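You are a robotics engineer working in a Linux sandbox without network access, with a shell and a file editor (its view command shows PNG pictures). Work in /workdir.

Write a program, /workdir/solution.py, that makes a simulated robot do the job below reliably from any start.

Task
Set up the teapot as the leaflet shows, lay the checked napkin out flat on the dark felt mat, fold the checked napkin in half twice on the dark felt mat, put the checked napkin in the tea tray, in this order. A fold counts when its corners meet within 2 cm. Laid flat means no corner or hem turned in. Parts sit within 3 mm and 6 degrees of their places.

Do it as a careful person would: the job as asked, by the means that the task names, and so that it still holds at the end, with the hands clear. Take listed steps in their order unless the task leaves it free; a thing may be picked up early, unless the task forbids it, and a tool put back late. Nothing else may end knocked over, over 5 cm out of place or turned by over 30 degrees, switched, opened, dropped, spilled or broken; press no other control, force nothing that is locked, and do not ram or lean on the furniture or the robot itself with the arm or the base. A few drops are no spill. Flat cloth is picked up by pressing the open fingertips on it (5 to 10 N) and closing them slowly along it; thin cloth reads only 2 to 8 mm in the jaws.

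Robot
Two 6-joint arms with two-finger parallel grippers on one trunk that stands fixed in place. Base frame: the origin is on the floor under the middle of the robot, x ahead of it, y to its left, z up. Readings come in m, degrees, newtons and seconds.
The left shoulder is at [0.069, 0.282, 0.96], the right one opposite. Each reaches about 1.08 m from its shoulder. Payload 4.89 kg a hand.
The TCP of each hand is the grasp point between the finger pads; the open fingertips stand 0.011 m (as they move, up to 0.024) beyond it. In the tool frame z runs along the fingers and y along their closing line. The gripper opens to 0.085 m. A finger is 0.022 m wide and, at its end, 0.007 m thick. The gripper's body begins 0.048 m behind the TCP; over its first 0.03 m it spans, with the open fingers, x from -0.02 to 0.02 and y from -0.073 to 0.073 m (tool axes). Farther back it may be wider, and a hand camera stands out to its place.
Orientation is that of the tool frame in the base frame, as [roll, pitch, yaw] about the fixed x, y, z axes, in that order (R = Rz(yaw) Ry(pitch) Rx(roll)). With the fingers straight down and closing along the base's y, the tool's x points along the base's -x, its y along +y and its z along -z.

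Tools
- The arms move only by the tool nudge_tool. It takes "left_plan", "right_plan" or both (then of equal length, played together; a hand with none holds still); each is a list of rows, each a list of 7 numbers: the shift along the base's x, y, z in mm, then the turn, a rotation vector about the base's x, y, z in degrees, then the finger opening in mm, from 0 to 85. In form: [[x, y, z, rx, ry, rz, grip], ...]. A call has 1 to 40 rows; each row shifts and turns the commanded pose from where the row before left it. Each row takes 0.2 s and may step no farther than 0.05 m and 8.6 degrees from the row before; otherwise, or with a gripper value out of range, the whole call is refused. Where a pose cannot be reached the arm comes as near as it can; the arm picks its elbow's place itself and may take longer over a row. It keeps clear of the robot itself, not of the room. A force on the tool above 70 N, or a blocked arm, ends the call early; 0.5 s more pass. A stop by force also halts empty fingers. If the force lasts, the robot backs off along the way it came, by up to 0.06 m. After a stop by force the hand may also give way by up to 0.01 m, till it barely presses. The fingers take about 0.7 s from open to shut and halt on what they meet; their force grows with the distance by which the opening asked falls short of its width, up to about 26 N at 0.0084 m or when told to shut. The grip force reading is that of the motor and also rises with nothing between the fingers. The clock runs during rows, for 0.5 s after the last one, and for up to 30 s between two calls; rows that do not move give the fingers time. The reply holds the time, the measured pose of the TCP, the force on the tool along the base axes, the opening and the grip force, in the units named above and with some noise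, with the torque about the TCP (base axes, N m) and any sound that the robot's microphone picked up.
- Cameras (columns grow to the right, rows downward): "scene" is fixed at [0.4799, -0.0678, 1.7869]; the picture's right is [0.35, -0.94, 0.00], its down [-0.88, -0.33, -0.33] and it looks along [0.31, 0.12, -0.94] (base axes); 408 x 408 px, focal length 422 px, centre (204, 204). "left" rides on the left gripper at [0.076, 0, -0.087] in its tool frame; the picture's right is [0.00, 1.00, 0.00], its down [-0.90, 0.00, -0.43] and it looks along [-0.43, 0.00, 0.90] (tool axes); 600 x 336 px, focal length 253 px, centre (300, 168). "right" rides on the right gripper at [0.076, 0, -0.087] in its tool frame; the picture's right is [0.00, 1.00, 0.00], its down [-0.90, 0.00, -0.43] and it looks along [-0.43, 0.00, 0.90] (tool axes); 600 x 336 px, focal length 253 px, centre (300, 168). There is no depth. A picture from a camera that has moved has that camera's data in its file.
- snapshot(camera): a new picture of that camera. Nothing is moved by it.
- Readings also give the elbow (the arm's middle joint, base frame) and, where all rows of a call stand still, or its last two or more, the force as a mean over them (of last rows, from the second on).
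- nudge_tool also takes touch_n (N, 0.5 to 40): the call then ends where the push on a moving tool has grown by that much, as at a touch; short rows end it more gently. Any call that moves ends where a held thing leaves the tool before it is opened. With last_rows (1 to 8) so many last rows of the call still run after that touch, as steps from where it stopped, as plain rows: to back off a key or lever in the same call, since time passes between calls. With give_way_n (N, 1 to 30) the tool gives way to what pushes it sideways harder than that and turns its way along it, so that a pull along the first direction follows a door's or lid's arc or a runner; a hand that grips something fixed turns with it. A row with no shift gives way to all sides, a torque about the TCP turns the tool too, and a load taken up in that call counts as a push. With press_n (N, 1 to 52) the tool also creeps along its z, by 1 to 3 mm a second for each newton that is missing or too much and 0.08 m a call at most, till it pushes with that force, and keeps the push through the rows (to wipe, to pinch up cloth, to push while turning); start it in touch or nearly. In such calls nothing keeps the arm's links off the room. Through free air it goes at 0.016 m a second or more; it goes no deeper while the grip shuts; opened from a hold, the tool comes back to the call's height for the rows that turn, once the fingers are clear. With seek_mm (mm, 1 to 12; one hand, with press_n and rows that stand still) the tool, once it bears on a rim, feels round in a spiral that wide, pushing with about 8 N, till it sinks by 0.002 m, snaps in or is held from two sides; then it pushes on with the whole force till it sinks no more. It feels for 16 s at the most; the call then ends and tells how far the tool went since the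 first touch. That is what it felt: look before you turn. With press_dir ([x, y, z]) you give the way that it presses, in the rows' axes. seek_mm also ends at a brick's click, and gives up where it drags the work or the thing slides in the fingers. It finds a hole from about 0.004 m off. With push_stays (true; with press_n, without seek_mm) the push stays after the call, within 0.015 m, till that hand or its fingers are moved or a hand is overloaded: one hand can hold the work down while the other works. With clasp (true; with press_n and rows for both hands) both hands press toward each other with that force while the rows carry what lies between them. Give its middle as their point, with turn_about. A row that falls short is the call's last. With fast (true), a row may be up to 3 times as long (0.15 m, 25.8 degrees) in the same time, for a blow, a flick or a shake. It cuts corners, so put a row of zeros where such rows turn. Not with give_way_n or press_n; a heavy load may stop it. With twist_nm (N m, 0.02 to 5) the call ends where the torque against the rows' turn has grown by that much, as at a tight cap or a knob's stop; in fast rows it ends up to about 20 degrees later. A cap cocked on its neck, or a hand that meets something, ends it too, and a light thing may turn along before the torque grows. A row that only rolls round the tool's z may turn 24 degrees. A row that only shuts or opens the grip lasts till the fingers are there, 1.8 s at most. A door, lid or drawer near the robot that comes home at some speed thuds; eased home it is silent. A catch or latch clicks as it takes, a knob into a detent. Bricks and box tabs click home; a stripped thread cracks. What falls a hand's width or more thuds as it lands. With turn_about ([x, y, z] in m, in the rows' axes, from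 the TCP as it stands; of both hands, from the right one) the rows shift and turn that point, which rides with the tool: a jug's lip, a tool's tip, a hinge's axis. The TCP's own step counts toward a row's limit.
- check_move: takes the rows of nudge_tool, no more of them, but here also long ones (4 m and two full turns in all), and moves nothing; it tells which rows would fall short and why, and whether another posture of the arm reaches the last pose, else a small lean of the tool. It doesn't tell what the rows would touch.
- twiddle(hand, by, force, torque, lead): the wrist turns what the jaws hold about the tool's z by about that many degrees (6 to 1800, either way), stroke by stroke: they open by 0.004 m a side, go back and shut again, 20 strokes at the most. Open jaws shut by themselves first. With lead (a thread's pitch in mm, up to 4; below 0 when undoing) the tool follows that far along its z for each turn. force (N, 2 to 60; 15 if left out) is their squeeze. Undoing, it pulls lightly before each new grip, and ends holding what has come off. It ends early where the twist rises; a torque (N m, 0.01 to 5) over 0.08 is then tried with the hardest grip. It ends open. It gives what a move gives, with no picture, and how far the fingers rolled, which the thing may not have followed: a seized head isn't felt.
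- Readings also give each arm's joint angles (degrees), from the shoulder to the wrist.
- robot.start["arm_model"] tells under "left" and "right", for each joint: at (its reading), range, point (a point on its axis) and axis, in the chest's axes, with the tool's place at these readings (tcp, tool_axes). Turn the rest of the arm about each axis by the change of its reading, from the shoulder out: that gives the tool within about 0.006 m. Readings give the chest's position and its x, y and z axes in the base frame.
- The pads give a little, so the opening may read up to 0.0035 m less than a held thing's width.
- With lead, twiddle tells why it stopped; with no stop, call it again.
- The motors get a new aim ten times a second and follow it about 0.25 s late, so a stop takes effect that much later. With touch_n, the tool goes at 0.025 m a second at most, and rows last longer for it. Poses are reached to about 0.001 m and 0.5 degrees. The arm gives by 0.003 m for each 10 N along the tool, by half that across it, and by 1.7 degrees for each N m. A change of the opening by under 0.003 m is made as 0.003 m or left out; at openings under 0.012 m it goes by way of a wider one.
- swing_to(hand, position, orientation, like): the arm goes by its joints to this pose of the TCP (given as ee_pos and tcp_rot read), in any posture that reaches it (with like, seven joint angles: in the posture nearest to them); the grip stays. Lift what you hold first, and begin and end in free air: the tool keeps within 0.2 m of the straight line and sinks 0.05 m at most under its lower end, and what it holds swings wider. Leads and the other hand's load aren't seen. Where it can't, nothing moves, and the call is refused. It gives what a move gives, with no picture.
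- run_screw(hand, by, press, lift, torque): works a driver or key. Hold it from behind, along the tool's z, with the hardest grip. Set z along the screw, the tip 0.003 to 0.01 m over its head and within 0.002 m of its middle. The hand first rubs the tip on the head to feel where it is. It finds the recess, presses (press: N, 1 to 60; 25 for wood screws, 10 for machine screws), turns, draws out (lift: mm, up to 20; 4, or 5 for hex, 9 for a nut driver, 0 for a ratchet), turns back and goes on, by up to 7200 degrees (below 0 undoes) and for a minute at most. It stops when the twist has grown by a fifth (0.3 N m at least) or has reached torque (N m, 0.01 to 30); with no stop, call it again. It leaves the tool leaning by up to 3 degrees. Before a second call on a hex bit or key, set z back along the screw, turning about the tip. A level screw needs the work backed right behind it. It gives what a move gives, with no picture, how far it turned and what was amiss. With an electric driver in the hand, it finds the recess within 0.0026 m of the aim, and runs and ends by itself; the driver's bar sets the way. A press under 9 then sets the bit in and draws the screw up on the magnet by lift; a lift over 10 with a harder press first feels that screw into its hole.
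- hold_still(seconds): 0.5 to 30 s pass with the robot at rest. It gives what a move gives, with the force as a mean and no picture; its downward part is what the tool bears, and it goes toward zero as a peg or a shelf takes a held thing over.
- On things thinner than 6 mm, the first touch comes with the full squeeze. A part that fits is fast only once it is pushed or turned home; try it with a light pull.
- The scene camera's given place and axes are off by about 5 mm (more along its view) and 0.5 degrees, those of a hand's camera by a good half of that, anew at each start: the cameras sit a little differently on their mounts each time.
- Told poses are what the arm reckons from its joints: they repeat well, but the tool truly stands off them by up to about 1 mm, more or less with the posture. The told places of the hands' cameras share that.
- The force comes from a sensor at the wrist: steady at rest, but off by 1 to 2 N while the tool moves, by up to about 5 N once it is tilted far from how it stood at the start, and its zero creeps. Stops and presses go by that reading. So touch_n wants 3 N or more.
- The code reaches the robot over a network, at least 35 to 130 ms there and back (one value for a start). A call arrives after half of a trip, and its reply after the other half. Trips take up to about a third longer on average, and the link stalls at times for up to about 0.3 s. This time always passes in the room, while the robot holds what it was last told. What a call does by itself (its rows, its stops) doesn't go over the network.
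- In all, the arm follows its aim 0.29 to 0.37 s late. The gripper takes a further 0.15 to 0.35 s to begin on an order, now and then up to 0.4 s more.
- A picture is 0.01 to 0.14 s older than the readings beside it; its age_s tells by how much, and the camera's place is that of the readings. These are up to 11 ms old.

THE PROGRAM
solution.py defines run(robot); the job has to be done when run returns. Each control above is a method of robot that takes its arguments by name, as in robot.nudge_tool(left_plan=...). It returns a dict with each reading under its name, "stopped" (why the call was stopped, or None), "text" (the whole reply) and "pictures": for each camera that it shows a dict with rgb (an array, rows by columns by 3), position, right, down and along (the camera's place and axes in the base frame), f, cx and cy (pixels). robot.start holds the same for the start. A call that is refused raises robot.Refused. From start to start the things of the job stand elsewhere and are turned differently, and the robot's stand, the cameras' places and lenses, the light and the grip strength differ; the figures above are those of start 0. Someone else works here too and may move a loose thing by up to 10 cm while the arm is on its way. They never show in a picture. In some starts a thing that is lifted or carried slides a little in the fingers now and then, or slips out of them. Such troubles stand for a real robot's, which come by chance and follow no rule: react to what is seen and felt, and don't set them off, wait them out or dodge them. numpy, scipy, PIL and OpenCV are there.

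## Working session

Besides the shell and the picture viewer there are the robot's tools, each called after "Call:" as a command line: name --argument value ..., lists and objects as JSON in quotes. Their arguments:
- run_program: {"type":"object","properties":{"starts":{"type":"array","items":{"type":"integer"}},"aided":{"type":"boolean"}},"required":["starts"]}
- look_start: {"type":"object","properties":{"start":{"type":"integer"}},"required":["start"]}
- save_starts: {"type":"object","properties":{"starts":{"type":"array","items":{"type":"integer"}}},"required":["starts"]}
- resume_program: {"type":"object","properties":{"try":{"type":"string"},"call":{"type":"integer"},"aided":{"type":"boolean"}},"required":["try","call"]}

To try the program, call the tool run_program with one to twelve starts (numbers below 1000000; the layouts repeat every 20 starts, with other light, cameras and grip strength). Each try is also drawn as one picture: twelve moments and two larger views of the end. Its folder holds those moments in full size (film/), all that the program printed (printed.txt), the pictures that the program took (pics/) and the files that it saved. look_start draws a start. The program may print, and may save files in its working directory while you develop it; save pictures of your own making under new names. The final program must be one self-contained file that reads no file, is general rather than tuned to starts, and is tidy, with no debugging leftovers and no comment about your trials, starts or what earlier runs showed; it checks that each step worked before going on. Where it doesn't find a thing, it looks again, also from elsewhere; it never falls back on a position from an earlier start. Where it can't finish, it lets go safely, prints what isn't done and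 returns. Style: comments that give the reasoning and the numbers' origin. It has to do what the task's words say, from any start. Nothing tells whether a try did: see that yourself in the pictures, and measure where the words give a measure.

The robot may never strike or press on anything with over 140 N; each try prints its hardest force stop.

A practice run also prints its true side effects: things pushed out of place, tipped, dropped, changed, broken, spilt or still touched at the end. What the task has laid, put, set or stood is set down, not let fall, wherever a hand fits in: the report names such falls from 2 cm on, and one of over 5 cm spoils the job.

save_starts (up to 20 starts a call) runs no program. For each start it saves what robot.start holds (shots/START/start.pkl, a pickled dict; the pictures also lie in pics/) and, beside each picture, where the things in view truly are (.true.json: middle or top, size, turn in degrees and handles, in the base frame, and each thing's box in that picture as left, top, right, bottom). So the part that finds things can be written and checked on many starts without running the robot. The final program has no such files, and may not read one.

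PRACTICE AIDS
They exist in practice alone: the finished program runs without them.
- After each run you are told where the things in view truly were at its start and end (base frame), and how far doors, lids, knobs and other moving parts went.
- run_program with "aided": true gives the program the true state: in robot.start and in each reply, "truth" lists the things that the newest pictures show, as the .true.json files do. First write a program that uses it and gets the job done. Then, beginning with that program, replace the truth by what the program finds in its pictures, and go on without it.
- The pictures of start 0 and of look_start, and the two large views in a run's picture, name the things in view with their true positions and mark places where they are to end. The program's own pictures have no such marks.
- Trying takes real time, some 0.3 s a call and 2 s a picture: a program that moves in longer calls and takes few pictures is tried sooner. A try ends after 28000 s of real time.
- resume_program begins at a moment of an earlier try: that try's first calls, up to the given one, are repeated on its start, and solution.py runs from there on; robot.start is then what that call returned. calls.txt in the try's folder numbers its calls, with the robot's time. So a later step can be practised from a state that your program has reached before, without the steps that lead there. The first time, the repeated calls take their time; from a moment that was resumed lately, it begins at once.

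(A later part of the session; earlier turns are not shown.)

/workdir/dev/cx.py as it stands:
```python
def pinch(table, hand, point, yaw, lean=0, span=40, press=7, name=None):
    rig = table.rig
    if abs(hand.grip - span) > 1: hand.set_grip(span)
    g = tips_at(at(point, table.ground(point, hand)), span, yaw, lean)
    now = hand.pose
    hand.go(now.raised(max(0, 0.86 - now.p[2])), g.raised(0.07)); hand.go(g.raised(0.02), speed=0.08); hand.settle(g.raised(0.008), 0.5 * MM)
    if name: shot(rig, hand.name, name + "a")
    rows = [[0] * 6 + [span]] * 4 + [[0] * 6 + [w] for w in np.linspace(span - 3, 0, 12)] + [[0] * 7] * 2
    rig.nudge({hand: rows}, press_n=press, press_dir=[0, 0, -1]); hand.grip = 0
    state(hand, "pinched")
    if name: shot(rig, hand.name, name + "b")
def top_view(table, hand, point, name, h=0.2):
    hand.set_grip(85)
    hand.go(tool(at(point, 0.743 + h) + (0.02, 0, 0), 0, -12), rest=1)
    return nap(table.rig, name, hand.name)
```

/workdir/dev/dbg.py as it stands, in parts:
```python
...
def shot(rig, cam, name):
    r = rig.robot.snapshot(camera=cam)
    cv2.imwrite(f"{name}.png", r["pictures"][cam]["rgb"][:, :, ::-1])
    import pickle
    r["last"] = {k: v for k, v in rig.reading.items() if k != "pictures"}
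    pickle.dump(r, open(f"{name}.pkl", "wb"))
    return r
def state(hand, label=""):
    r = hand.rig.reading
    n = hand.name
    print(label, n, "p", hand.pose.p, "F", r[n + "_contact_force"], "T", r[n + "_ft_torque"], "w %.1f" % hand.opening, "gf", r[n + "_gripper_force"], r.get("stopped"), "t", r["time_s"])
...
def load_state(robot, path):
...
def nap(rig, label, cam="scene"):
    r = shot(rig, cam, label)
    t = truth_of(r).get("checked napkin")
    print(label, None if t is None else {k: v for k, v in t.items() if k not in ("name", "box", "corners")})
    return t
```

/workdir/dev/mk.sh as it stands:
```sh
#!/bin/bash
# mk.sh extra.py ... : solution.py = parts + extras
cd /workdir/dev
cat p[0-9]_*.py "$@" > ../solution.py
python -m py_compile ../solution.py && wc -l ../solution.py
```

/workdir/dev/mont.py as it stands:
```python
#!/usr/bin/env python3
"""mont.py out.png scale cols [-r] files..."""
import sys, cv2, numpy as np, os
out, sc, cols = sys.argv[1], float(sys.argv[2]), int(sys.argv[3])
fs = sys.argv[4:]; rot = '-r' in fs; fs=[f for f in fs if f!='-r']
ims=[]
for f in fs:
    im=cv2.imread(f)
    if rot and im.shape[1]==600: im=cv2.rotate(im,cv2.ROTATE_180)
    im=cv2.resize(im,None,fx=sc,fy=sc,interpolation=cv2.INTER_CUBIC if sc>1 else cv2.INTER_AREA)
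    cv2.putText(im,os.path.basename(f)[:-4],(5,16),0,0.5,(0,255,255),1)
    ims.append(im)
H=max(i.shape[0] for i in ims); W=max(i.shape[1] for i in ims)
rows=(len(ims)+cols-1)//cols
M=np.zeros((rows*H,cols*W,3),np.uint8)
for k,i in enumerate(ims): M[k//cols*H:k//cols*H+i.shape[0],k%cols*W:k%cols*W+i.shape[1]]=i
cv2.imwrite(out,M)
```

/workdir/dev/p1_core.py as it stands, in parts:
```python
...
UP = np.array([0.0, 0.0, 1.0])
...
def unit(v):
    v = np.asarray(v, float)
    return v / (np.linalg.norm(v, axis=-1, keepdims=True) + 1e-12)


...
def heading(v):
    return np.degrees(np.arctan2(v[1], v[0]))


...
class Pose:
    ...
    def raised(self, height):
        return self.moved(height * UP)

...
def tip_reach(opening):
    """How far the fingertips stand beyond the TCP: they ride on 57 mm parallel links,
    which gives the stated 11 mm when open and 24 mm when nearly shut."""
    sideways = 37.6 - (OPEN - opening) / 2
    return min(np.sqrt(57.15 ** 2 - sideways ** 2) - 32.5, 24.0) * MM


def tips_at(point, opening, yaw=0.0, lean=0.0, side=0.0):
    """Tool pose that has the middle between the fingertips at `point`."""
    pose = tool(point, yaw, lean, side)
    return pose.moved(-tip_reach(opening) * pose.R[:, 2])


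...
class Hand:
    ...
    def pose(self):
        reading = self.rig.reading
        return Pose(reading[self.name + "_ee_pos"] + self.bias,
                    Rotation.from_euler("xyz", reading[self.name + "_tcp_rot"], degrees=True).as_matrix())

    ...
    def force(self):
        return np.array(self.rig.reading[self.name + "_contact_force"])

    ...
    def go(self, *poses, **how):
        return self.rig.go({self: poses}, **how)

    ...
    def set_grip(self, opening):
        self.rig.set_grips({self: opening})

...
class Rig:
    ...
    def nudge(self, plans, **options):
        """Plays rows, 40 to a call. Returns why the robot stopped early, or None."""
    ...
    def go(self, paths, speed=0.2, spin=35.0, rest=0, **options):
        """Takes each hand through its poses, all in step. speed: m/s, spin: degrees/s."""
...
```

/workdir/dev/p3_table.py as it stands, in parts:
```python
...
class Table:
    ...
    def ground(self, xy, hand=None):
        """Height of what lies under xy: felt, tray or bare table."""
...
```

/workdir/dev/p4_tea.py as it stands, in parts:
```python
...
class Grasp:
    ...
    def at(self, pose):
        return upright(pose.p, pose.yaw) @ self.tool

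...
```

View /workdir/v/a.png

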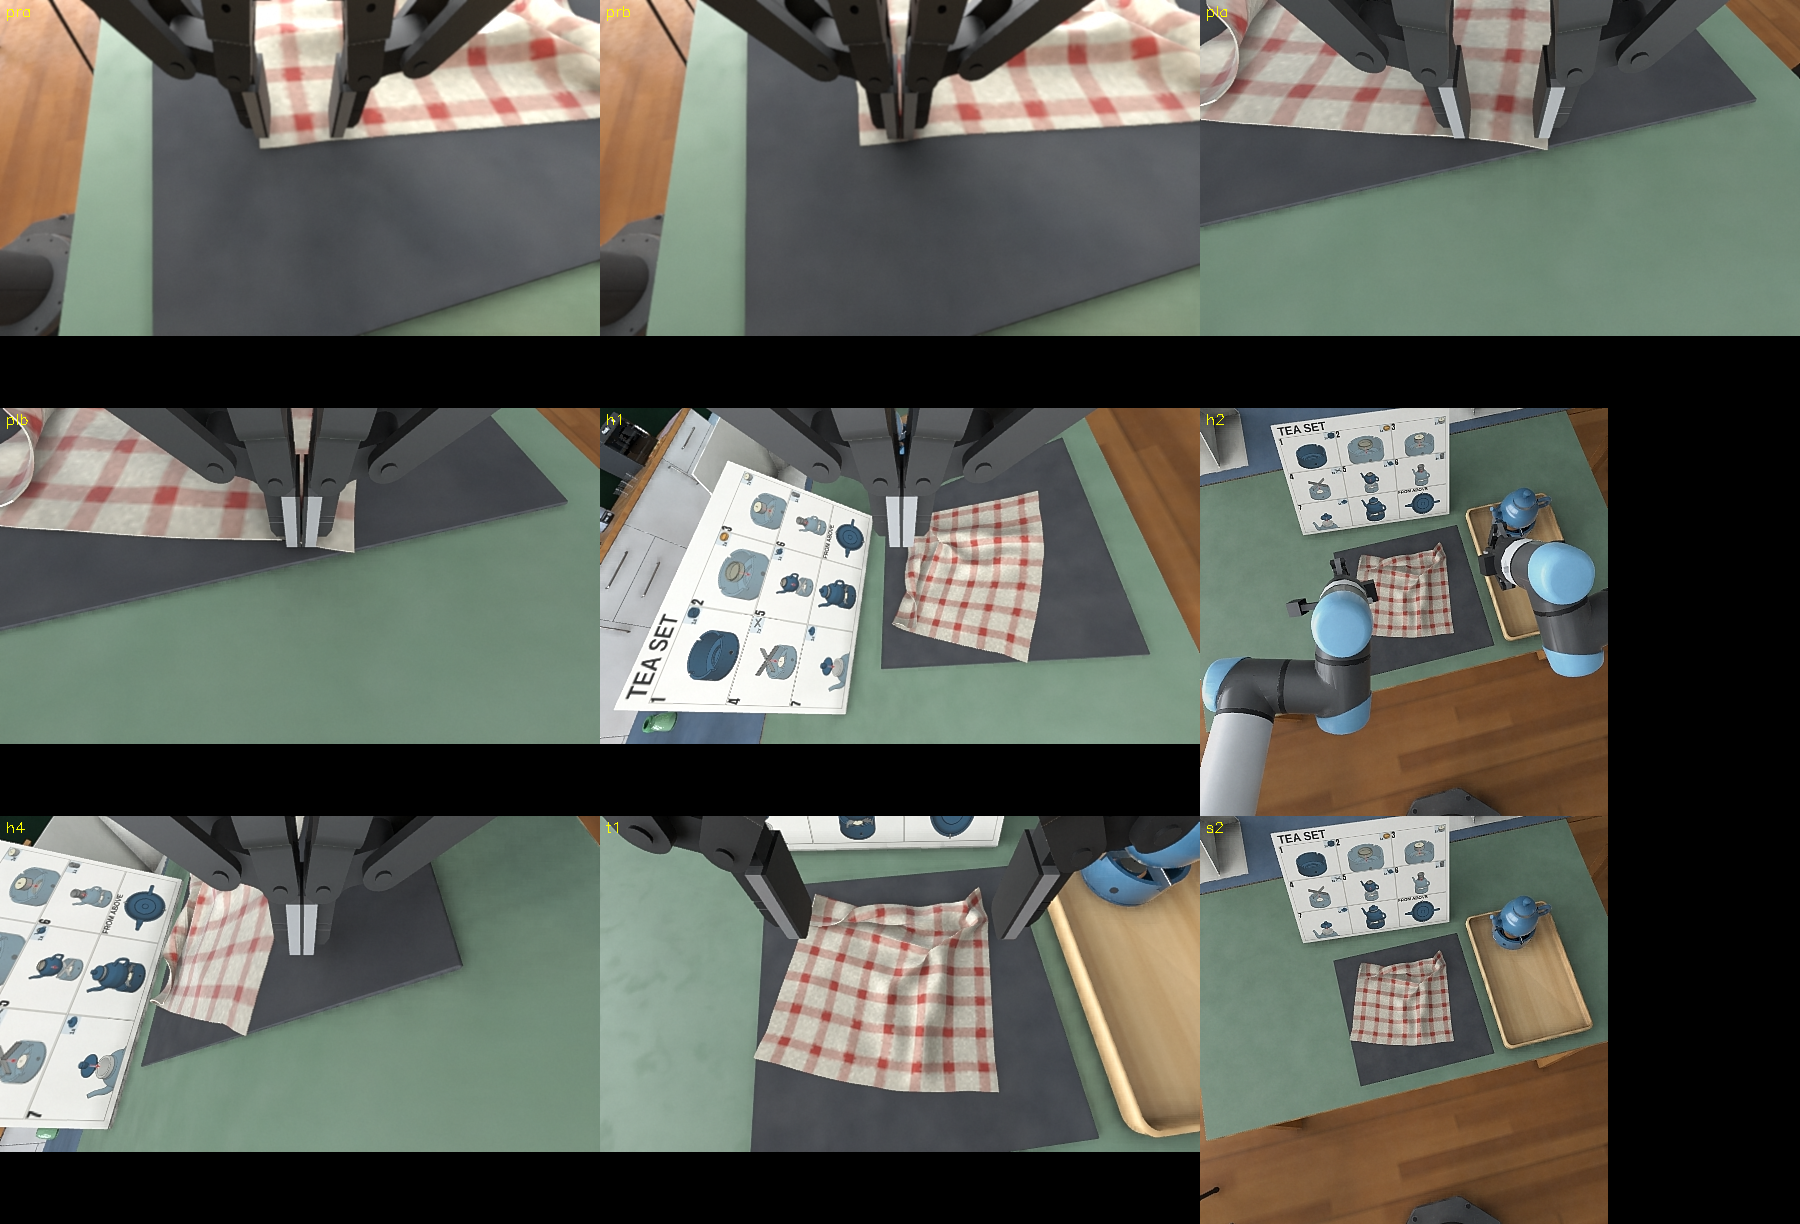

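```bash
cd /workdir/dev; cat >> cx.py <<'E'
def trial(table, hand, point, yaw, span, press, step, name, lean=0, wait=6):
    rig = table.rig
    hand.set_grip(span)
    g = tips_at(at(point, table.ground(point, hand)), span, yaw, lean)
    hand.go(g.raised(0.035)); hand.go(g.raised(0.005), speed=0.08)
    t0 = rig.reading["time_s"]
    rows = [[0] * 6 + [span]] * wait + [[0] * 6 + [w] for w in np.arange(span - step, 12, -step)] + [[0] * 7] * 3
    rig.nudge({hand: rows}, press_n=press, press_dir=[0, 0, -1]); hand.grip = 0
    z = hand.pose.p[2] - tip_reach(0) - table.ground(point, hand); f = hand.force[2]; t1 = rig.reading["time_s"]
    w0 = hand.opening
    hand.go(hand.pose.raised(0.02), speed=0.05, rest=1)
    print(name, "span", span, "N", press, "step", step, "-> w %.1f %.1f gf" % (w0, hand.opening), rig.reading[hand.name + "_gripper_force"], "z %.1f f %.1f dt %.1f" % (z * 1000, f, t1 - t0))
    shot(rig, hand.name, name)
    hand.go(hand.pose.raised(-0.017), speed=0.05); hand.set_grip(span); hand.go(hand.pose.raised(0.03))
E
cat > c5.py <<'E'
def run(robot):
    table = load_state(robot, "/workdir/runs/009_start1/state.pkl"); rig = table.rig
    L, R = rig.left, rig.right
    L.grip = 85; R.grip = 40
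    t = nap(rig, "t0")
    K = np.array(t["own_corners"])
    hem = unit(at(K[0] - K[3], 0)); inward = np.cross(hem, UP)
    a = heading(inward)
    for i, (span, press, step) in enumerate([(32, 10, 4), (45, 7, 4), (60, 7, 4), (85, 7, 4), (60, 10, 8), (45, 15, 4)]):
        trial(table, L, K[3] + (0.06 + 0.032 * i) * hem + 0.016 * inward, a, span, press, step, f"q{i}")
E
./mk.sh dbg.py cx.py c5.py
```

```text
1297 ../solution.py
```

Call:
resume_program --try "012_start1" --call 234 --aided true

```text
start 1: the program ran to its end; ended at 505 s after 56 calls; force stops 0; side effects: none; picture: runs/014_start1/film.png
truly, at the start (base frame, m): tealight glass middle [0.716, -0.19, 0.749], turned 104.0 degrees; tealight middle [0.701, -0.1, 0.751], turned 128.0 degrees; warmer cross middle [0.724, 0.044, 0.75], turned -48.0 degrees; teapot middle [0.907, 0.044, 0.781], turned 112.0 degrees; tea infuser middle [0.791, -0.19, 0.773], turned -86.0 degrees; teapot lid middle [0.853, -0.113, 0.759], turned 176.0 degrees; checked napkin middle [0.797, 0.299, 0.758], its own corners [[0.742, 0.395, 0.757], [0.775, 0.283, 0.741], [0.828, 0.185, 0.741], [0.843, 0.395, 0.741]], 33% lying open; dark felt mat top [0.828, -0.03, 0.743], turned 180.0 degrees; tea tray top [0.843, -0.36, 0.746], turned 180.0 degrees; tea tray middle [0.843, -0.36, 0.752], turned -90.0 degrees
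truly, at the end (base frame, m): tealight glass middle [0.97, -0.36, 0.758], turned 74.0 degrees; warmer cross middle [0.97, -0.361, 0.789], turned -90.0 degrees; teapot middle [0.97, -0.358, 0.834], turned -90.0 degrees; tea infuser middle [0.971, -0.359, 0.852], turned -100.0 degrees; teapot lid middle [0.972, -0.359, 0.891], turned 159.0 degrees; checked napkin middle [0.832, -0.016, 0.748], its own corners [[0.723, 0.101, 0.747], [0.873, 0.081, 0.759], [0.946, -0.156, 0.76], [0.694, -0.084, 0.744]], 67% lying open; dark felt mat top [0.828, -0.03, 0.743], turned 180.0 degrees; tea tray top [0.843, -0.36, 0.746], turned 180.0 degrees; tea set leaflet middle [1.158, 0.004, 0.873], turned -95.0 degrees
t0 {'centre': [0.855, -0.014, 0.747], 'top_z': 0.766, 'own_corners': [[0.775, 0.151, 0.744], [0.936, 0.086, 0.754], [0.957, -0.137, 0.766], [0.706, -0.116, 0.744]], 'lies_open': 0.78}
q0 span 32 N 10 step 4 -> w 0.0 0.0 gf 0.1 z 1.7 f 9.6 dt 4.3
q1 span 45 N 7 step 4 -> w 2.0 2.0 gf 20.3 z 1.8 f 7.7 dt 5.3
q2 span 60 N 7 step 4 -> w 2.5 2.5 gf 4.2 z 1.9 f 7.1 dt 5.5
q3 span 85 N 7 step 4 -> w 2.8 2.5 gf 4.7 z 1.6 f 7.2 dt 9.3
q4 span 60 N 10 step 8 -> w 2.8 2.5 gf 3.9 z 1.9 f 10.6 dt 4.5
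q5 span 45 N 15 step 4 -> w 0.0 0.0 gf 17.0 z 1.3 f 15.2 dt 5.1
```

```bash
cd /workdir/runs/014_start1; python ../../dev/mont.py ../../v/a.png 0.9 3 -r q?.png; tail -1 calls.txt
```

```text
290 505.3 s nudge_tool
```

View /workdir/v/a.png

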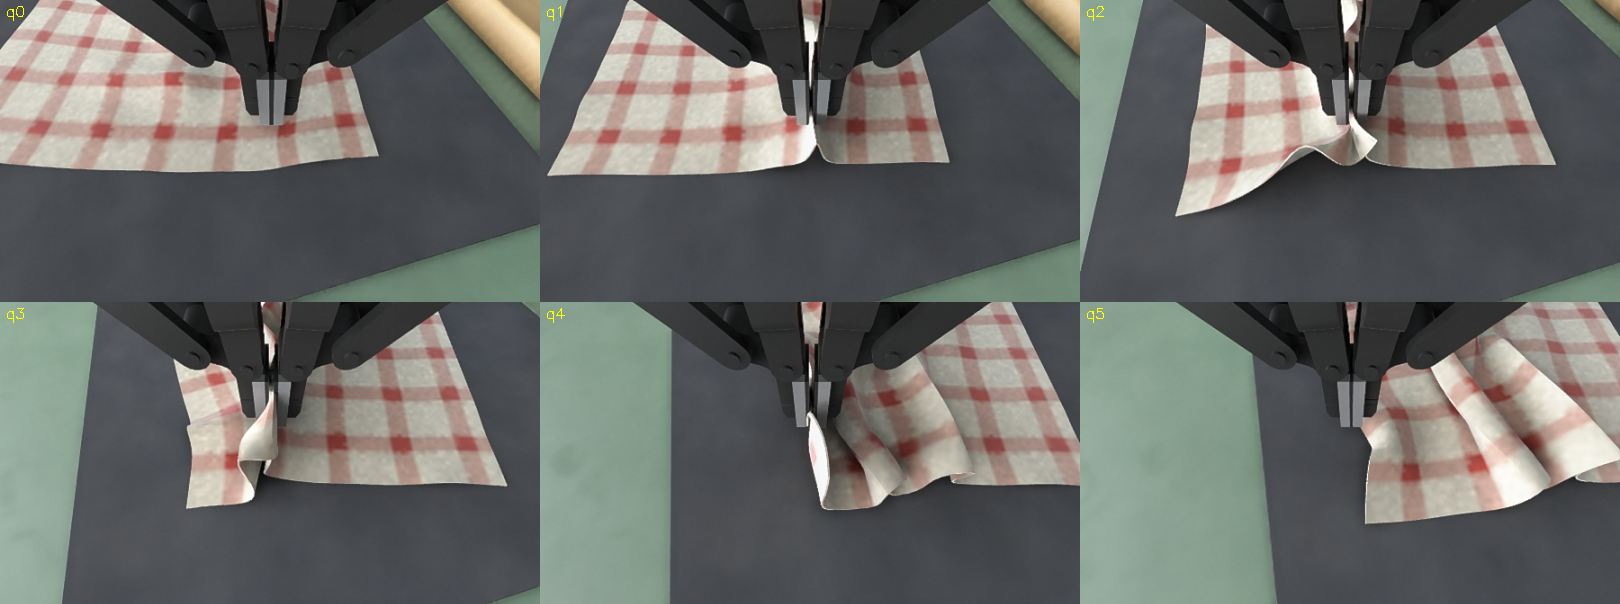

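```bash
cd /workdir; ls; ls dev; ls runs; wc -l dev/p*.py; cat dev/mk.sh
```

```text
__pycache__
dev
pics
runs
shots
solution.py
start0
v
base0.py
c1.py
c2.py
c3.py
c4.py
c5.py
cal0.py
cal1.py
cx.py
dbg.py
e1.py
e2.py
e3.py
e4.py
e5.py
e6.py
fing.py
fing2.py
kin.py
lib.py
m1.py
m2.py
meas.py
meas2.py
mk.sh
mont.py
mount0.pkl
p1_core.py
p2_things.py
p3_table.py
p4_tea.py
par0.pkl
segs.pkl
side.py
t1.py
t2.py
t3.py
t4.py
t5.py
t6.py
t7.py
t8.py
tl.py
002_start1
003_start0
004_start0
005_start12
006_start32
007_start0
008_start0
009_start1
009_start12
009_start6
009_start9
010_start1
011_start1
012_start1
013_start1
014_start1
  488 dev/p1_core.py
  214 dev/p2_things.py
  209 dev/p3_table.py
  298 dev/p4_tea.py
 1209 total
#!/bin/bash
# mk.sh extra.py ... : solution.py = parts + extras
cd /workdir/dev
cat p[0-9]_*.py "$@" > ../solution.py
python -m py_compile ../solution.py && wc -l ../solution.py
```

```bash
cd /workdir/dev; cat p1_core.py
```

```text
import itertools

import cv2
import numpy as np
from scipy import ndimage
from scipy.interpolate import CubicSpline
from scipy.spatial.transform import Rotation

MM = 0.001
UP = np.array([0.0, 0.0, 1.0])
ROW_S = 0.2                  # duration of one row of nudge_tool
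OPEN = 85.0                  # widest opening, mm
TABLE = 0.74                 # a standard table's height; a first guess that the hands' cameras refine


class Stuck(Exception):
    """A step that could not be done; the message says which."""


# ---------------------------------------------------------------- geometry

def unit(v):
    v = np.asarray(v, float)
    return v / (np.linalg.norm(v, axis=-1, keepdims=True) + 1e-12)


def wrap(degrees, period=360.0):
    return (degrees + period / 2) % period - period / 2


def ramp(value, none, full):
    return np.clip((value - none) / (full - none), 0, 1)


def heading(v):
    return np.degrees(np.arctan2(v[1], v[0]))


def toward(degrees):
    return np.array([np.cos(np.radians(degrees)), np.sin(np.radians(degrees)), 0.0])


def at(xy, z):
    return np.array([xy[0], xy[1], z], float)


def apart(a, b):
    """Distance as seen from above."""
    return float(np.hypot(a[0] - b[0], a[1] - b[1]))


def turned(degrees):
    return Rotation.from_rotvec(np.asarray(degrees, float), degrees=True).as_matrix()


def turn_of(R):
    return Rotation.from_matrix(R).as_rotvec(degrees=True)


class Pose:
    """A rigid frame: origin p and axes R (columns)."""

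    def __init__(self, p, R=None):
        self.p = np.array(p, float)
        self.R = np.eye(3) if R is None else R

    def __matmul__(self, other):
        return Pose(self.out(other.p), self.R @ other.R)

    def inverse(self):
        return Pose(-self.p @ self.R, self.R.T)

    def out(self, points):
        return np.asarray(points) @ self.R.T + self.p

    def into(self, points):
        return (np.asarray(points) - self.p) @ self.R

    def moved(self, shift):
        return Pose(self.p + shift, self.R)

    def raised(self, height):
        return self.moved(height * UP)

    @property
    def yaw(self):
        return heading(self.R[:, 0])

    @property
    def tilt(self):
        return np.degrees(np.arccos(np.clip(self.R[2, 2], -1, 1)))


def upright(p, yaw=0.0):
    return Pose(p, turned(yaw * UP))


FINGERS_DOWN = np.diag([-1.0, 1.0, -1.0])


def tool(p, yaw=0.0, lean=0.0, side=0.0):
    """Tool pose whose camera faces `yaw` and whose fingertips swing `lean` degrees that way.

    Leaning keeps the pads upright; `side` swings the fingertips to the left of `yaw`.
    """
    return Pose(p, turned(yaw * UP) @ turned([0, -lean, 0]) @ turned([side, 0, 0]) @ FINGERS_DOWN)


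def yaw_and_swing(pose):
    """Splits a tool's orientation into a roll about the vertical and a swing away from it."""
    x, y, z, w = Rotation.from_matrix(pose.R @ FINGERS_DOWN).as_quat()
    yaw = wrap(2 * np.degrees(np.arctan2(z, w)))
    return yaw, turn_of(pose.R @ FINGERS_DOWN @ turned(-yaw * UP))


def between(a, b, shares):
    """Tool poses from a to b. The roll never passes 180 degrees, where the wrist has its stop."""
    (yaw_a, swing_a), (yaw_b, swing_b) = yaw_and_swing(a), yaw_and_swing(b)
    return [Pose(a.p + s * (b.p - a.p), turned(swing_a + s * (swing_b - swing_a))
                 @ turned((yaw_a + s * (yaw_b - yaw_a)) * UP) @ FINGERS_DOWN) for s in shares]


def swept_angle(a, b):
    (yaw_a, swing_a), (yaw_b, swing_b) = yaw_and_swing(a), yaw_and_swing(b)
    return np.hypot(yaw_b - yaw_a, np.linalg.norm(swing_b - swing_a))


def tip_reach(opening):
    """How far the fingertips stand beyond the TCP: they ride on 57 mm parallel links,
    which gives the stated 11 mm when open and 24 mm when nearly shut."""
    sideways = 37.6 - (OPEN - opening) / 2
    return min(np.sqrt(57.15 ** 2 - sideways ** 2) - 32.5, 24.0) * MM


def tips_at(point, opening, yaw=0.0, lean=0.0, side=0.0):
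    """Tool pose that has the middle between the fingertips at `point`."""
    pose = tool(point, yaw, lean, side)
    return pose.moved(-tip_reach(opening) * pose.R[:, 2])


# The gripper as boxes in the tool frame: (half x, inner y, outer y, from, to), in mm, with y
# counted from the pad's face and the last two from the fingertip back. Measured in the hand
# camera's pictures: pad, its backing, inner link, outer link.
FINGER_BOXES = np.array([(11, 0, 7, 0, 38), (8, 0, 13, 8, 40), (20, -4, 16, 36, 70), (18, 0, 33, 42, 75)]) * MM
BODY_BOXES = np.array([((-20, -40, -80), (20, 40, -48)),        # knuckles, as stated
                       ((-42, -45, -200), (42, 45, -78)),       # housing and wrist
                       ((55, -24, -125), (105, 24, -72))]) * MM  # camera, with a margin


def gripper_boxes(opening):
    half, tip = opening * MM / 2, tip_reach(opening)
    boxes = []
    for x, inner, outer, start, end in FINGER_BOXES:
        boxes.append([(-x, half + inner, tip - end), (x, half + outer, tip - start)])
        boxes.append([(-x, -half - outer, tip - end), (x, -half - inner, tip - start)])
    return np.concatenate([boxes, BODY_BOXES])


def gripper_points(opening):
    """Points all over the gripper, for clearance checks."""
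    grid = np.array(list(itertools.product((0, 0.5, 1), repeat=3)))
    return np.concatenate([low + grid * (high - low) for low, high in gripper_boxes(opening)])


# ---------------------------------------------------------------- pictures

# The hand camera in the tool frame; columns: right, down, along.
CAMERA = Pose([0.07645, 0.0, -0.087], np.array([[0, 1, 0], [-0.90259, 0, -0.4305], [-0.4305, 0, 0.90259]]).T)


def told_pose(picture):
    u, _, vt = np.linalg.svd(np.array([picture["right"], picture["down"], picture["along"]], float).T)
    return Pose(picture["position"], u @ vt)


class View:
    """A picture with the pose of its camera and, for a hand's camera, of the gripper in it."""

    def __init__(self, picture, camera, gripper=None, opening=OPEN, cast=(0.0, 0.0)):
        self.rgb, self.cast = np.asarray(picture["rgb"]), cast
        self.smooth = cv2.GaussianBlur(self.rgb.astype(np.float32), (0, 0), 0.7)
        self.camera, self.gripper, self.opening = camera, gripper, opening
        self.f = picture["f"]
        self.centre = np.array([picture["cx"], picture["cy"]]) - 0.5
        self.size = np.array(self.rgb.shape[1::-1])
        self.cache = {}

    def pixel(self, points):
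        q = self.camera.into(points)
        return q[..., :2] / np.maximum(q[..., 2:], 1e-3) * self.f + self.centre

    def ray(self, pixels):
        flat = (np.asarray(pixels, float) - self.centre) / self.f
        return unit(np.concatenate([flat, np.ones_like(flat[..., :1])], -1) @ self.camera.R.T)

    def on_level(self, pixels, z):
        ray = self.ray(pixels)
        return self.camera.p + ray * (z - self.camera.p[2]) / np.minimum(ray[..., 2:], -1e-3)

    def sample(self, image, pixels):
        """Values of `image` between its pixels; `pixels` has the shape (m, n, 2)."""
        pixels = np.clip(pixels, -9, 9999).astype(np.float32)
        return np.concatenate([cv2.remap(image, part[..., 0], part[..., 1], cv2.INTER_LINEAR,
                                         borderMode=cv2.BORDER_REPLICATE)
                               for part in np.split(pixels, range(30000, len(pixels), 30000))])

    def tint(self):
        """Per pixel log(red / green) and log(blue / green), less the camera's colour cast."""
        log = np.log(self.smooth + 4)
        return log[..., 0] - log[..., 1] - self.cast[0], log[..., 2] - log[..., 1] - self.cast[1]

    def hidden(self):
        """The pixels that the hand's own fingers cover, and the picture's border."""
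        if "hidden" not in self.cache:
            mask = np.pad(np.zeros(self.size[::-1] - 2, np.uint8), 1, constant_values=1)
            if self.gripper is not None:
                for box in gripper_boxes(self.opening)[:-2]:
                    corners = self.pixel(self.gripper.out(list(itertools.product(*box.T))))
                    cv2.fillConvexPoly(mask, cv2.convexHull(corners.round().astype(np.int32)), 1)
            self.cache["hidden"] = mask > 0
        return self.cache["hidden"]

    def colour(self, name):
        """0 to 1 per pixel: how well it fits the named colour; 0.5 where the fingers are.

        Tints against the felt's grey: glaze (-0.36, 0.18), amber glass (0.3, -0.45),
        tray (0.21, -0.35), table (-0.15, -0.2), wax (0.05, -0.1).
        """
        if name not in self.cache:
            red, blue = self.tint()
            light = self.smooth.mean(2)
            if name == "blue":
                fit = ramp(blue - red, 0.12, 0.25)
            elif name == "warm":
                fit = ramp(red - blue, 0.25, 0.4)
            elif name == "green":
                fit = ramp(np.minimum(-red, -blue), 0.04, 0.1)
            elif name == "grey":
                fit = ramp(np.hypot(red, blue), 0.22, 0.13)
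            elif name == "felt":  # lenient, as it is asked before the cast is known
                fit = ramp(light, 120, 95) * ramp(blue - red, 0.52, 0.4) * ramp(blue, -0.12, -0.07)
            elif name == "white":
                fit = ramp(self.smooth.min(2), 135, 175) * ramp(np.hypot(red, blue), 0.32, 0.22)
            else:  # "line": lighter than both its sides and under 12 mm wide
                width = int(self.f * 6 * MM / (self.camera.p[2] - TABLE)) * 2 + 3
                ground = cv2.morphologyEx(light, cv2.MORPH_OPEN, np.ones((width, width)))
                fit = ramp(light / (ground + 1), 1.08, 1.3) * ramp(np.abs(red - blue), 0.25, 0.15)
            self.cache[name] = np.where(self.hidden(), 0.5, fit).astype(np.float32)
        return self.cache[name]

    def shows(self, points):
        """Which points lie in the picture and not behind the hand's own fingers."""
        pixels = self.pixel(points)
        shown = np.all((pixels > 2) & (pixels < self.size - 3), axis=-1)
        if self.gripper is not None:
            eye = self.gripper.into(self.camera.p)
            way = self.gripper.into(points) - eye + 1e-9
            for low, high in gripper_boxes(self.opening)[:-2]:
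                a, b = (low - 0.7 * MM - eye) / way, (high + 0.7 * MM - eye) / way
                enters, leaves = np.minimum(a, b).max(-1), np.maximum(a, b).min(-1)
                shown &= (enters > leaves) | (enters > 1)
        return shown

    def normals(self, points, tangents):
        pixels = self.pixel(points)
        along = unit(self.pixel(points + 0.1 * MM * tangents) - pixels)
        return pixels, np.stack([-along[..., 1], along[..., 0]], -1)

    def edges_near(self, points, tangents, reach):
        """For each model edge point the colour edge nearest across it, within `reach` pixels."""
        pixels, normals = self.normals(points, tangents)
        along = normals[:, ::-1] * [1, -1]
        steps = np.arange(-reach - 1, reach + 1.01, 0.5)
        line = pixels[:, None] + steps[:, None] * normals[:, None]
        colours = sum(self.sample(self.smooth, line + s * along[:, None]) for s in (-1.5, 0, 1.5)) / 3
        slope = np.linalg.norm(colours[:, 2:] - colours[:, :-2], axis=2)
        inner, steps = slope[:, 1:-1], steps[2:-2]
        peaks = inner * (inner >= slope[:, 2:]) * (inner >= slope[:, :-2])
        # The root keeps a strong edge nearby from drowning a weaker one in the right place.
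        best = (np.sqrt(peaks) * np.exp(-0.5 * (steps / reach) ** 2)).argmax(1)
        rows = np.arange(len(best))
        a, b, c = (slope[rows, best + k] for k in range(3))
        offset = steps[best] + np.clip(0.25 * (a - c) / np.minimum(a - 2 * b + c, -1e-6), -0.5, 0.5)
        return pixels + offset[:, None] * normals, normals, peaks[rows, best] > 5.0  # grain stays under 5

    def edge_strength(self, pixels, normals, blur):
        """0 to 1: how clearly an edge runs across `normals` at `pixels`, give or take `blur` pixels."""
        if blur not in self.cache:
            gx, gy = (cv2.Sobel(self.smooth, cv2.CV_32F, *d, scale=1 / 8) for d in ((1, 0), (0, 1)))
            tensor = np.dstack([(gx * gx).sum(2), 2 * (gx * gy).sum(2), (gy * gy).sum(2)])
            tensor /= tensor[..., :1] + tensor[..., 2:] + 10.0 ** 2  # 10 levels a pixel count half
            self.cache[blur] = cv2.GaussianBlur(tensor, (0, 0), blur)
        tensor = self.sample(self.cache[blur], pixels)
        nx, ny = normals[..., 0], normals[..., 1]
        lead = (tensor[..., 0] - tensor[..., 2]) * (nx * nx - ny * ny) + 2 * tensor[..., 1] * nx * ny
        return np.maximum(lead, 0)


def segments(ends, count):
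    """Points and tangents spread over straight edges given by their ends."""
    a, b = ends[:, None, 0], ends[:, None, 1]
    points = a + (np.arange(count)[:, None] + 0.5) / count * (b - a)
    return points.reshape(-1, 3), np.repeat(unit(b - a)[:, 0], count, axis=0)


def fit_pose(view, outline, pose, spread, reaches=(4, 2.5, 1.5, 1.5), start=None):
    """Moves a model until its edges lie on the picture's.

    outline(pose) gives the visible edge points and tangents in the model's frame. `spread`
    says how far the pose may be off (3 shifts in mm, 3 turns in degrees; 0 pins it).
    Returns the pose and the share of the edge that was found within a pixel.
    """
    spread = np.asarray(spread, float) * [MM, MM, MM, 1, 1, 1]
    free = np.flatnonzero(spread)

    def posed(x):
        change = np.zeros(6)
        change[free] = x * spread[free]
        return Pose(pose.p + change[:3], turned(change[3:]) @ pose.R)

    x, share = np.zeros(len(free)), 0.0
    if start is not None:
        x = np.r_[start.p - pose.p, turn_of(start.R @ pose.R.T)][free] / spread[free]
    for reach in reaches:
        now = posed(x)
        points, tangents = outline(now)
        if len(points) < 12:
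            return now, 0.0
        edges, normals, found = view.edges_near(now.out(points), tangents @ now.R.T, reach)

        def gaps(x):
            return ((view.pixel(posed(x).out(points)) - edges) * normals).sum(1)

        gap = gaps(x)
        slope = np.stack([(gaps(x + 0.01 * e) - gap) / 0.01 for e in np.eye(len(x))], 1)
        step = np.zeros(len(x))
        for _ in range(6):
            # Neighbouring points err alike, so each counts as if it were 1.5 pixels off.
            weight = found / (1 + ((gap + slope @ step) / (reach / 3)) ** 2) / 1.5 ** 2
            step = -np.linalg.solve(slope.T @ (slope * weight[:, None]) + np.eye(len(x)), slope.T @ (weight * gap) + x)
        x = x + step
        share = np.mean(found & (np.abs(gap + slope @ step) < 1.0))
    return posed(x), share


# Edges of the open right-hand finger in the tool frame (mm), measured with a camera that
# had been calibrated from many viewpoints. The other finger is their mirror image.
FINGER_EDGES = np.array([
    [(11.5, 48.9, -25), (11.5, 48.9, 3)], [(11.3, 44.0, -25), (11.3, 44.0, 3)],
    [(-10.8, 42.65, -25), (-10.8, 42.65, 5)], [(5, 42.2, 9.5), (-6, 42.2, 9.5)],
    [(11, 48.2, -26.7), (11, 44.6, -26.7)], [(11.2, 48.0, 7.2), (11.2, 44.0, 7.2)],
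    [(17.5, 66.7, -54), (17.5, 67.9, -44.6)], [(6.4, 66.1, -32.4), (6.4, 61, -30.6)],
    [(7.9, 55.4, -22), (7.9, 55.4, -12)]]) * MM


def camera_on_tool(pictures):
    """Where a hand's camera truly sits, from the open fingers in its pictures.

    The told mount is some 3 mm off, and the parts fit with 1 mm to spare. The mean of
    several pictures keeps the fingers sharp and washes the background out.
    """
    mean = dict(pictures[0], rgb=np.mean([p["rgb"] for p in pictures], axis=0))
    view = View(mean, Pose(np.zeros(3)))
    points, tangents = segments(np.concatenate([FINGER_EDGES, FINGER_EDGES * [1, -1, 1]]), 10)
    told = CAMERA.inverse()
    across, along = np.arange(-8, 8.1, 0.8), np.arange(-13, 13.1, 1.0)
    shifts = np.array(list(itertools.product(across, across, along))) * MM
    pixels, normals = view.normals(told.out(points) + shifts[:, None], tangents @ told.R.T)
    rough = told.moved(shifts[view.edge_strength(pixels, normals, 1.0).mean(1).argmax()])
    pose, share = fit_pose(view, lambda _: (points, tangents), rough, (3, 3, 3, 0.4, 0.4, 0.4), (2.5, 2, 1.5, 1.5))
    return pose.inverse(), share


# ---------------------------------------------------------------- the arms

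class Hand:
    """One arm: its readings, what it can reach, its moves and its camera."""

    def __init__(self, rig, name):
        self.rig, self.name = rig, name
        self.side = 1 if name == "left" else -1
        self.grip = OPEN
        self.mount, self.cast = CAMERA, (0.0, 0.0)
        start = rig.reading
        # The camera's told place and the tool's differ by a steady fraction of a millimetre.
        # Everything is measured through the camera, so its version is the one to go by.
        self.bias = (told_pose(start["pictures"][name]) @ CAMERA.inverse()).p - start[name + "_ee_pos"]
        model = start["arm_model"][name]
        point, axis = np.array(model["point"]), np.array(model["axis"])

        def span(a, b):
            return np.linalg.norm(np.cross(point[b] - point[a], axis[1]))

        self.base = point[0] + start["chest position"]
        self.upper, self.fore, self.wrist = span(1, 3), span(3, 4), abs((point[6] - point[5]) @ axis[5])
        self.inset = abs((point[5] - point[0]) @ axis[1])
        self.length = abs((model["tcp"] - point[5]) @ axis[6])

    @property
    def pose(self):
        reading = self.rig.reading
        return Pose(reading[self.name + "_ee_pos"] + self.bias,
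                    Rotation.from_euler("xyz", reading[self.name + "_tcp_rot"], degrees=True).as_matrix())

    @property
    def opening(self):
        return self.rig.reading[self.name + "_grip_width"] / MM

    @property
    def force(self):
        return np.array(self.rig.reading[self.name + "_contact_force"])

    def slack(self, pose):
        """By how much the arm could stretch further at this pose; below 0 it is out of reach."""
        fingers = pose.R[:, 2]
        wrist = pose.p - self.length * fingers - self.base
        azimuth = heading(wrist) + self.side * np.degrees(np.arcsin(self.inset / max(apart(wrist, (0, 0)), 0.2)))
        across = toward(azimuth + 90)
        stretch = np.linalg.norm(wrist - (wrist @ across) * across - self.wrist * unit(np.cross(fingers, across)))
        if abs(yaw_and_swing(pose)[0] - azimuth) > 160:  # the last joint stops at 175 degrees
            return -1.0
        return self.upper + self.fore - stretch

    def reaches(self, *poses, spare=4 * MM):
        return all(self.slack(pose) > spare for pose in poses)

    def go(self, *poses, **how):
        return self.rig.go({self: poses}, **how)

    def settle(self, pose, within=0.3 * MM):
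        """A move ends up to 1 mm off; short moves after it take that out."""
        for _ in range(3):
            if np.linalg.norm(self.pose.p - pose.p) < within and swept_angle(self.pose, pose) < 0.3:
                break
            self.go(pose, speed=0.02, rest=1)

        self.rig.set_grips({self: opening})

    def picture(self):
        return self.rig.robot.snapshot(camera=self.name)["pictures"][self.name]

    def view(self, picture=None):
        picture = picture or self.picture()
        gripper = told_pose(picture) @ CAMERA.inverse()
        return View(picture, gripper @ self.mount, gripper, self.opening, self.cast)


class Rig:
    """The robot: turns lists of tool poses into rows and keeps the newest readings."""

    def __init__(self, robot):
        self.robot, self.reading, self.cast = robot, robot.start, (0.0, 0.0)
        self.left, self.right = self.hands = Hand(self, "left"), Hand(self, "right")

    def nudge(self, plans, **options):
        """Plays rows, 40 to a call. Returns why the robot stopped early, or None."""
        for first in range(0, len(next(iter(plans.values()))), 40):
            rows = {hand.name + "_plan": np.asarray(plan, float)[first:first + 40].tolist()
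                    for hand, plan in plans.items()}
            self.reading = self.robot.nudge_tool(**rows, **options)
            if self.reading["stopped"]:
                return self.reading["stopped"]
        return None

    def go(self, paths, speed=0.2, spin=35.0, rest=0, **options):
        """Takes each hand through its poses, all in step. speed: m/s, spin: degrees/s."""
        paths = {hand: [hand.pose, *poses] for hand, poses in paths.items()}
        seconds = np.max([[max(np.linalg.norm(b.p - a.p) / speed, swept_angle(a, b) / spin)
                           for a, b in zip(poses, poses[1:])] for poses in paths.values()], axis=0)
        clock = np.r_[0, np.cumsum(seconds + 1e-6)]
        ticks = np.interp(np.linspace(0, clock[-1], int(np.ceil(clock[-1] / ROW_S)) + 1), clock, range(len(clock)))
        plans = {}
        for hand, poses in paths.items():
            legs = np.minimum(ticks.astype(int), len(poses) - 2)
            stops = [between(poses[leg], poses[leg + 1], [tick - leg])[0] for leg, tick in zip(legs, ticks)]
            plans[hand] = [[*(b.p - a.p) / MM, *turn_of(b.R @ a.R.T), hand.grip] for a, b in zip(stops, stops[1:])]
            plans[hand] += [[0] * 6 + [hand.grip]] * rest
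        return self.nudge(plans, **options)

    def set_grips(self, openings):
        for hand, opening in openings.items():
            hand.grip = float(np.clip(opening, 0, OPEN))
        return self.nudge({hand: [[0] * 6 + [hand.grip]] * 2 for hand in openings})

    def scene(self):
        picture = self.robot.snapshot(camera="scene")["pictures"]["scene"]
        return View(picture, told_pose(picture), cast=self.cast)
```

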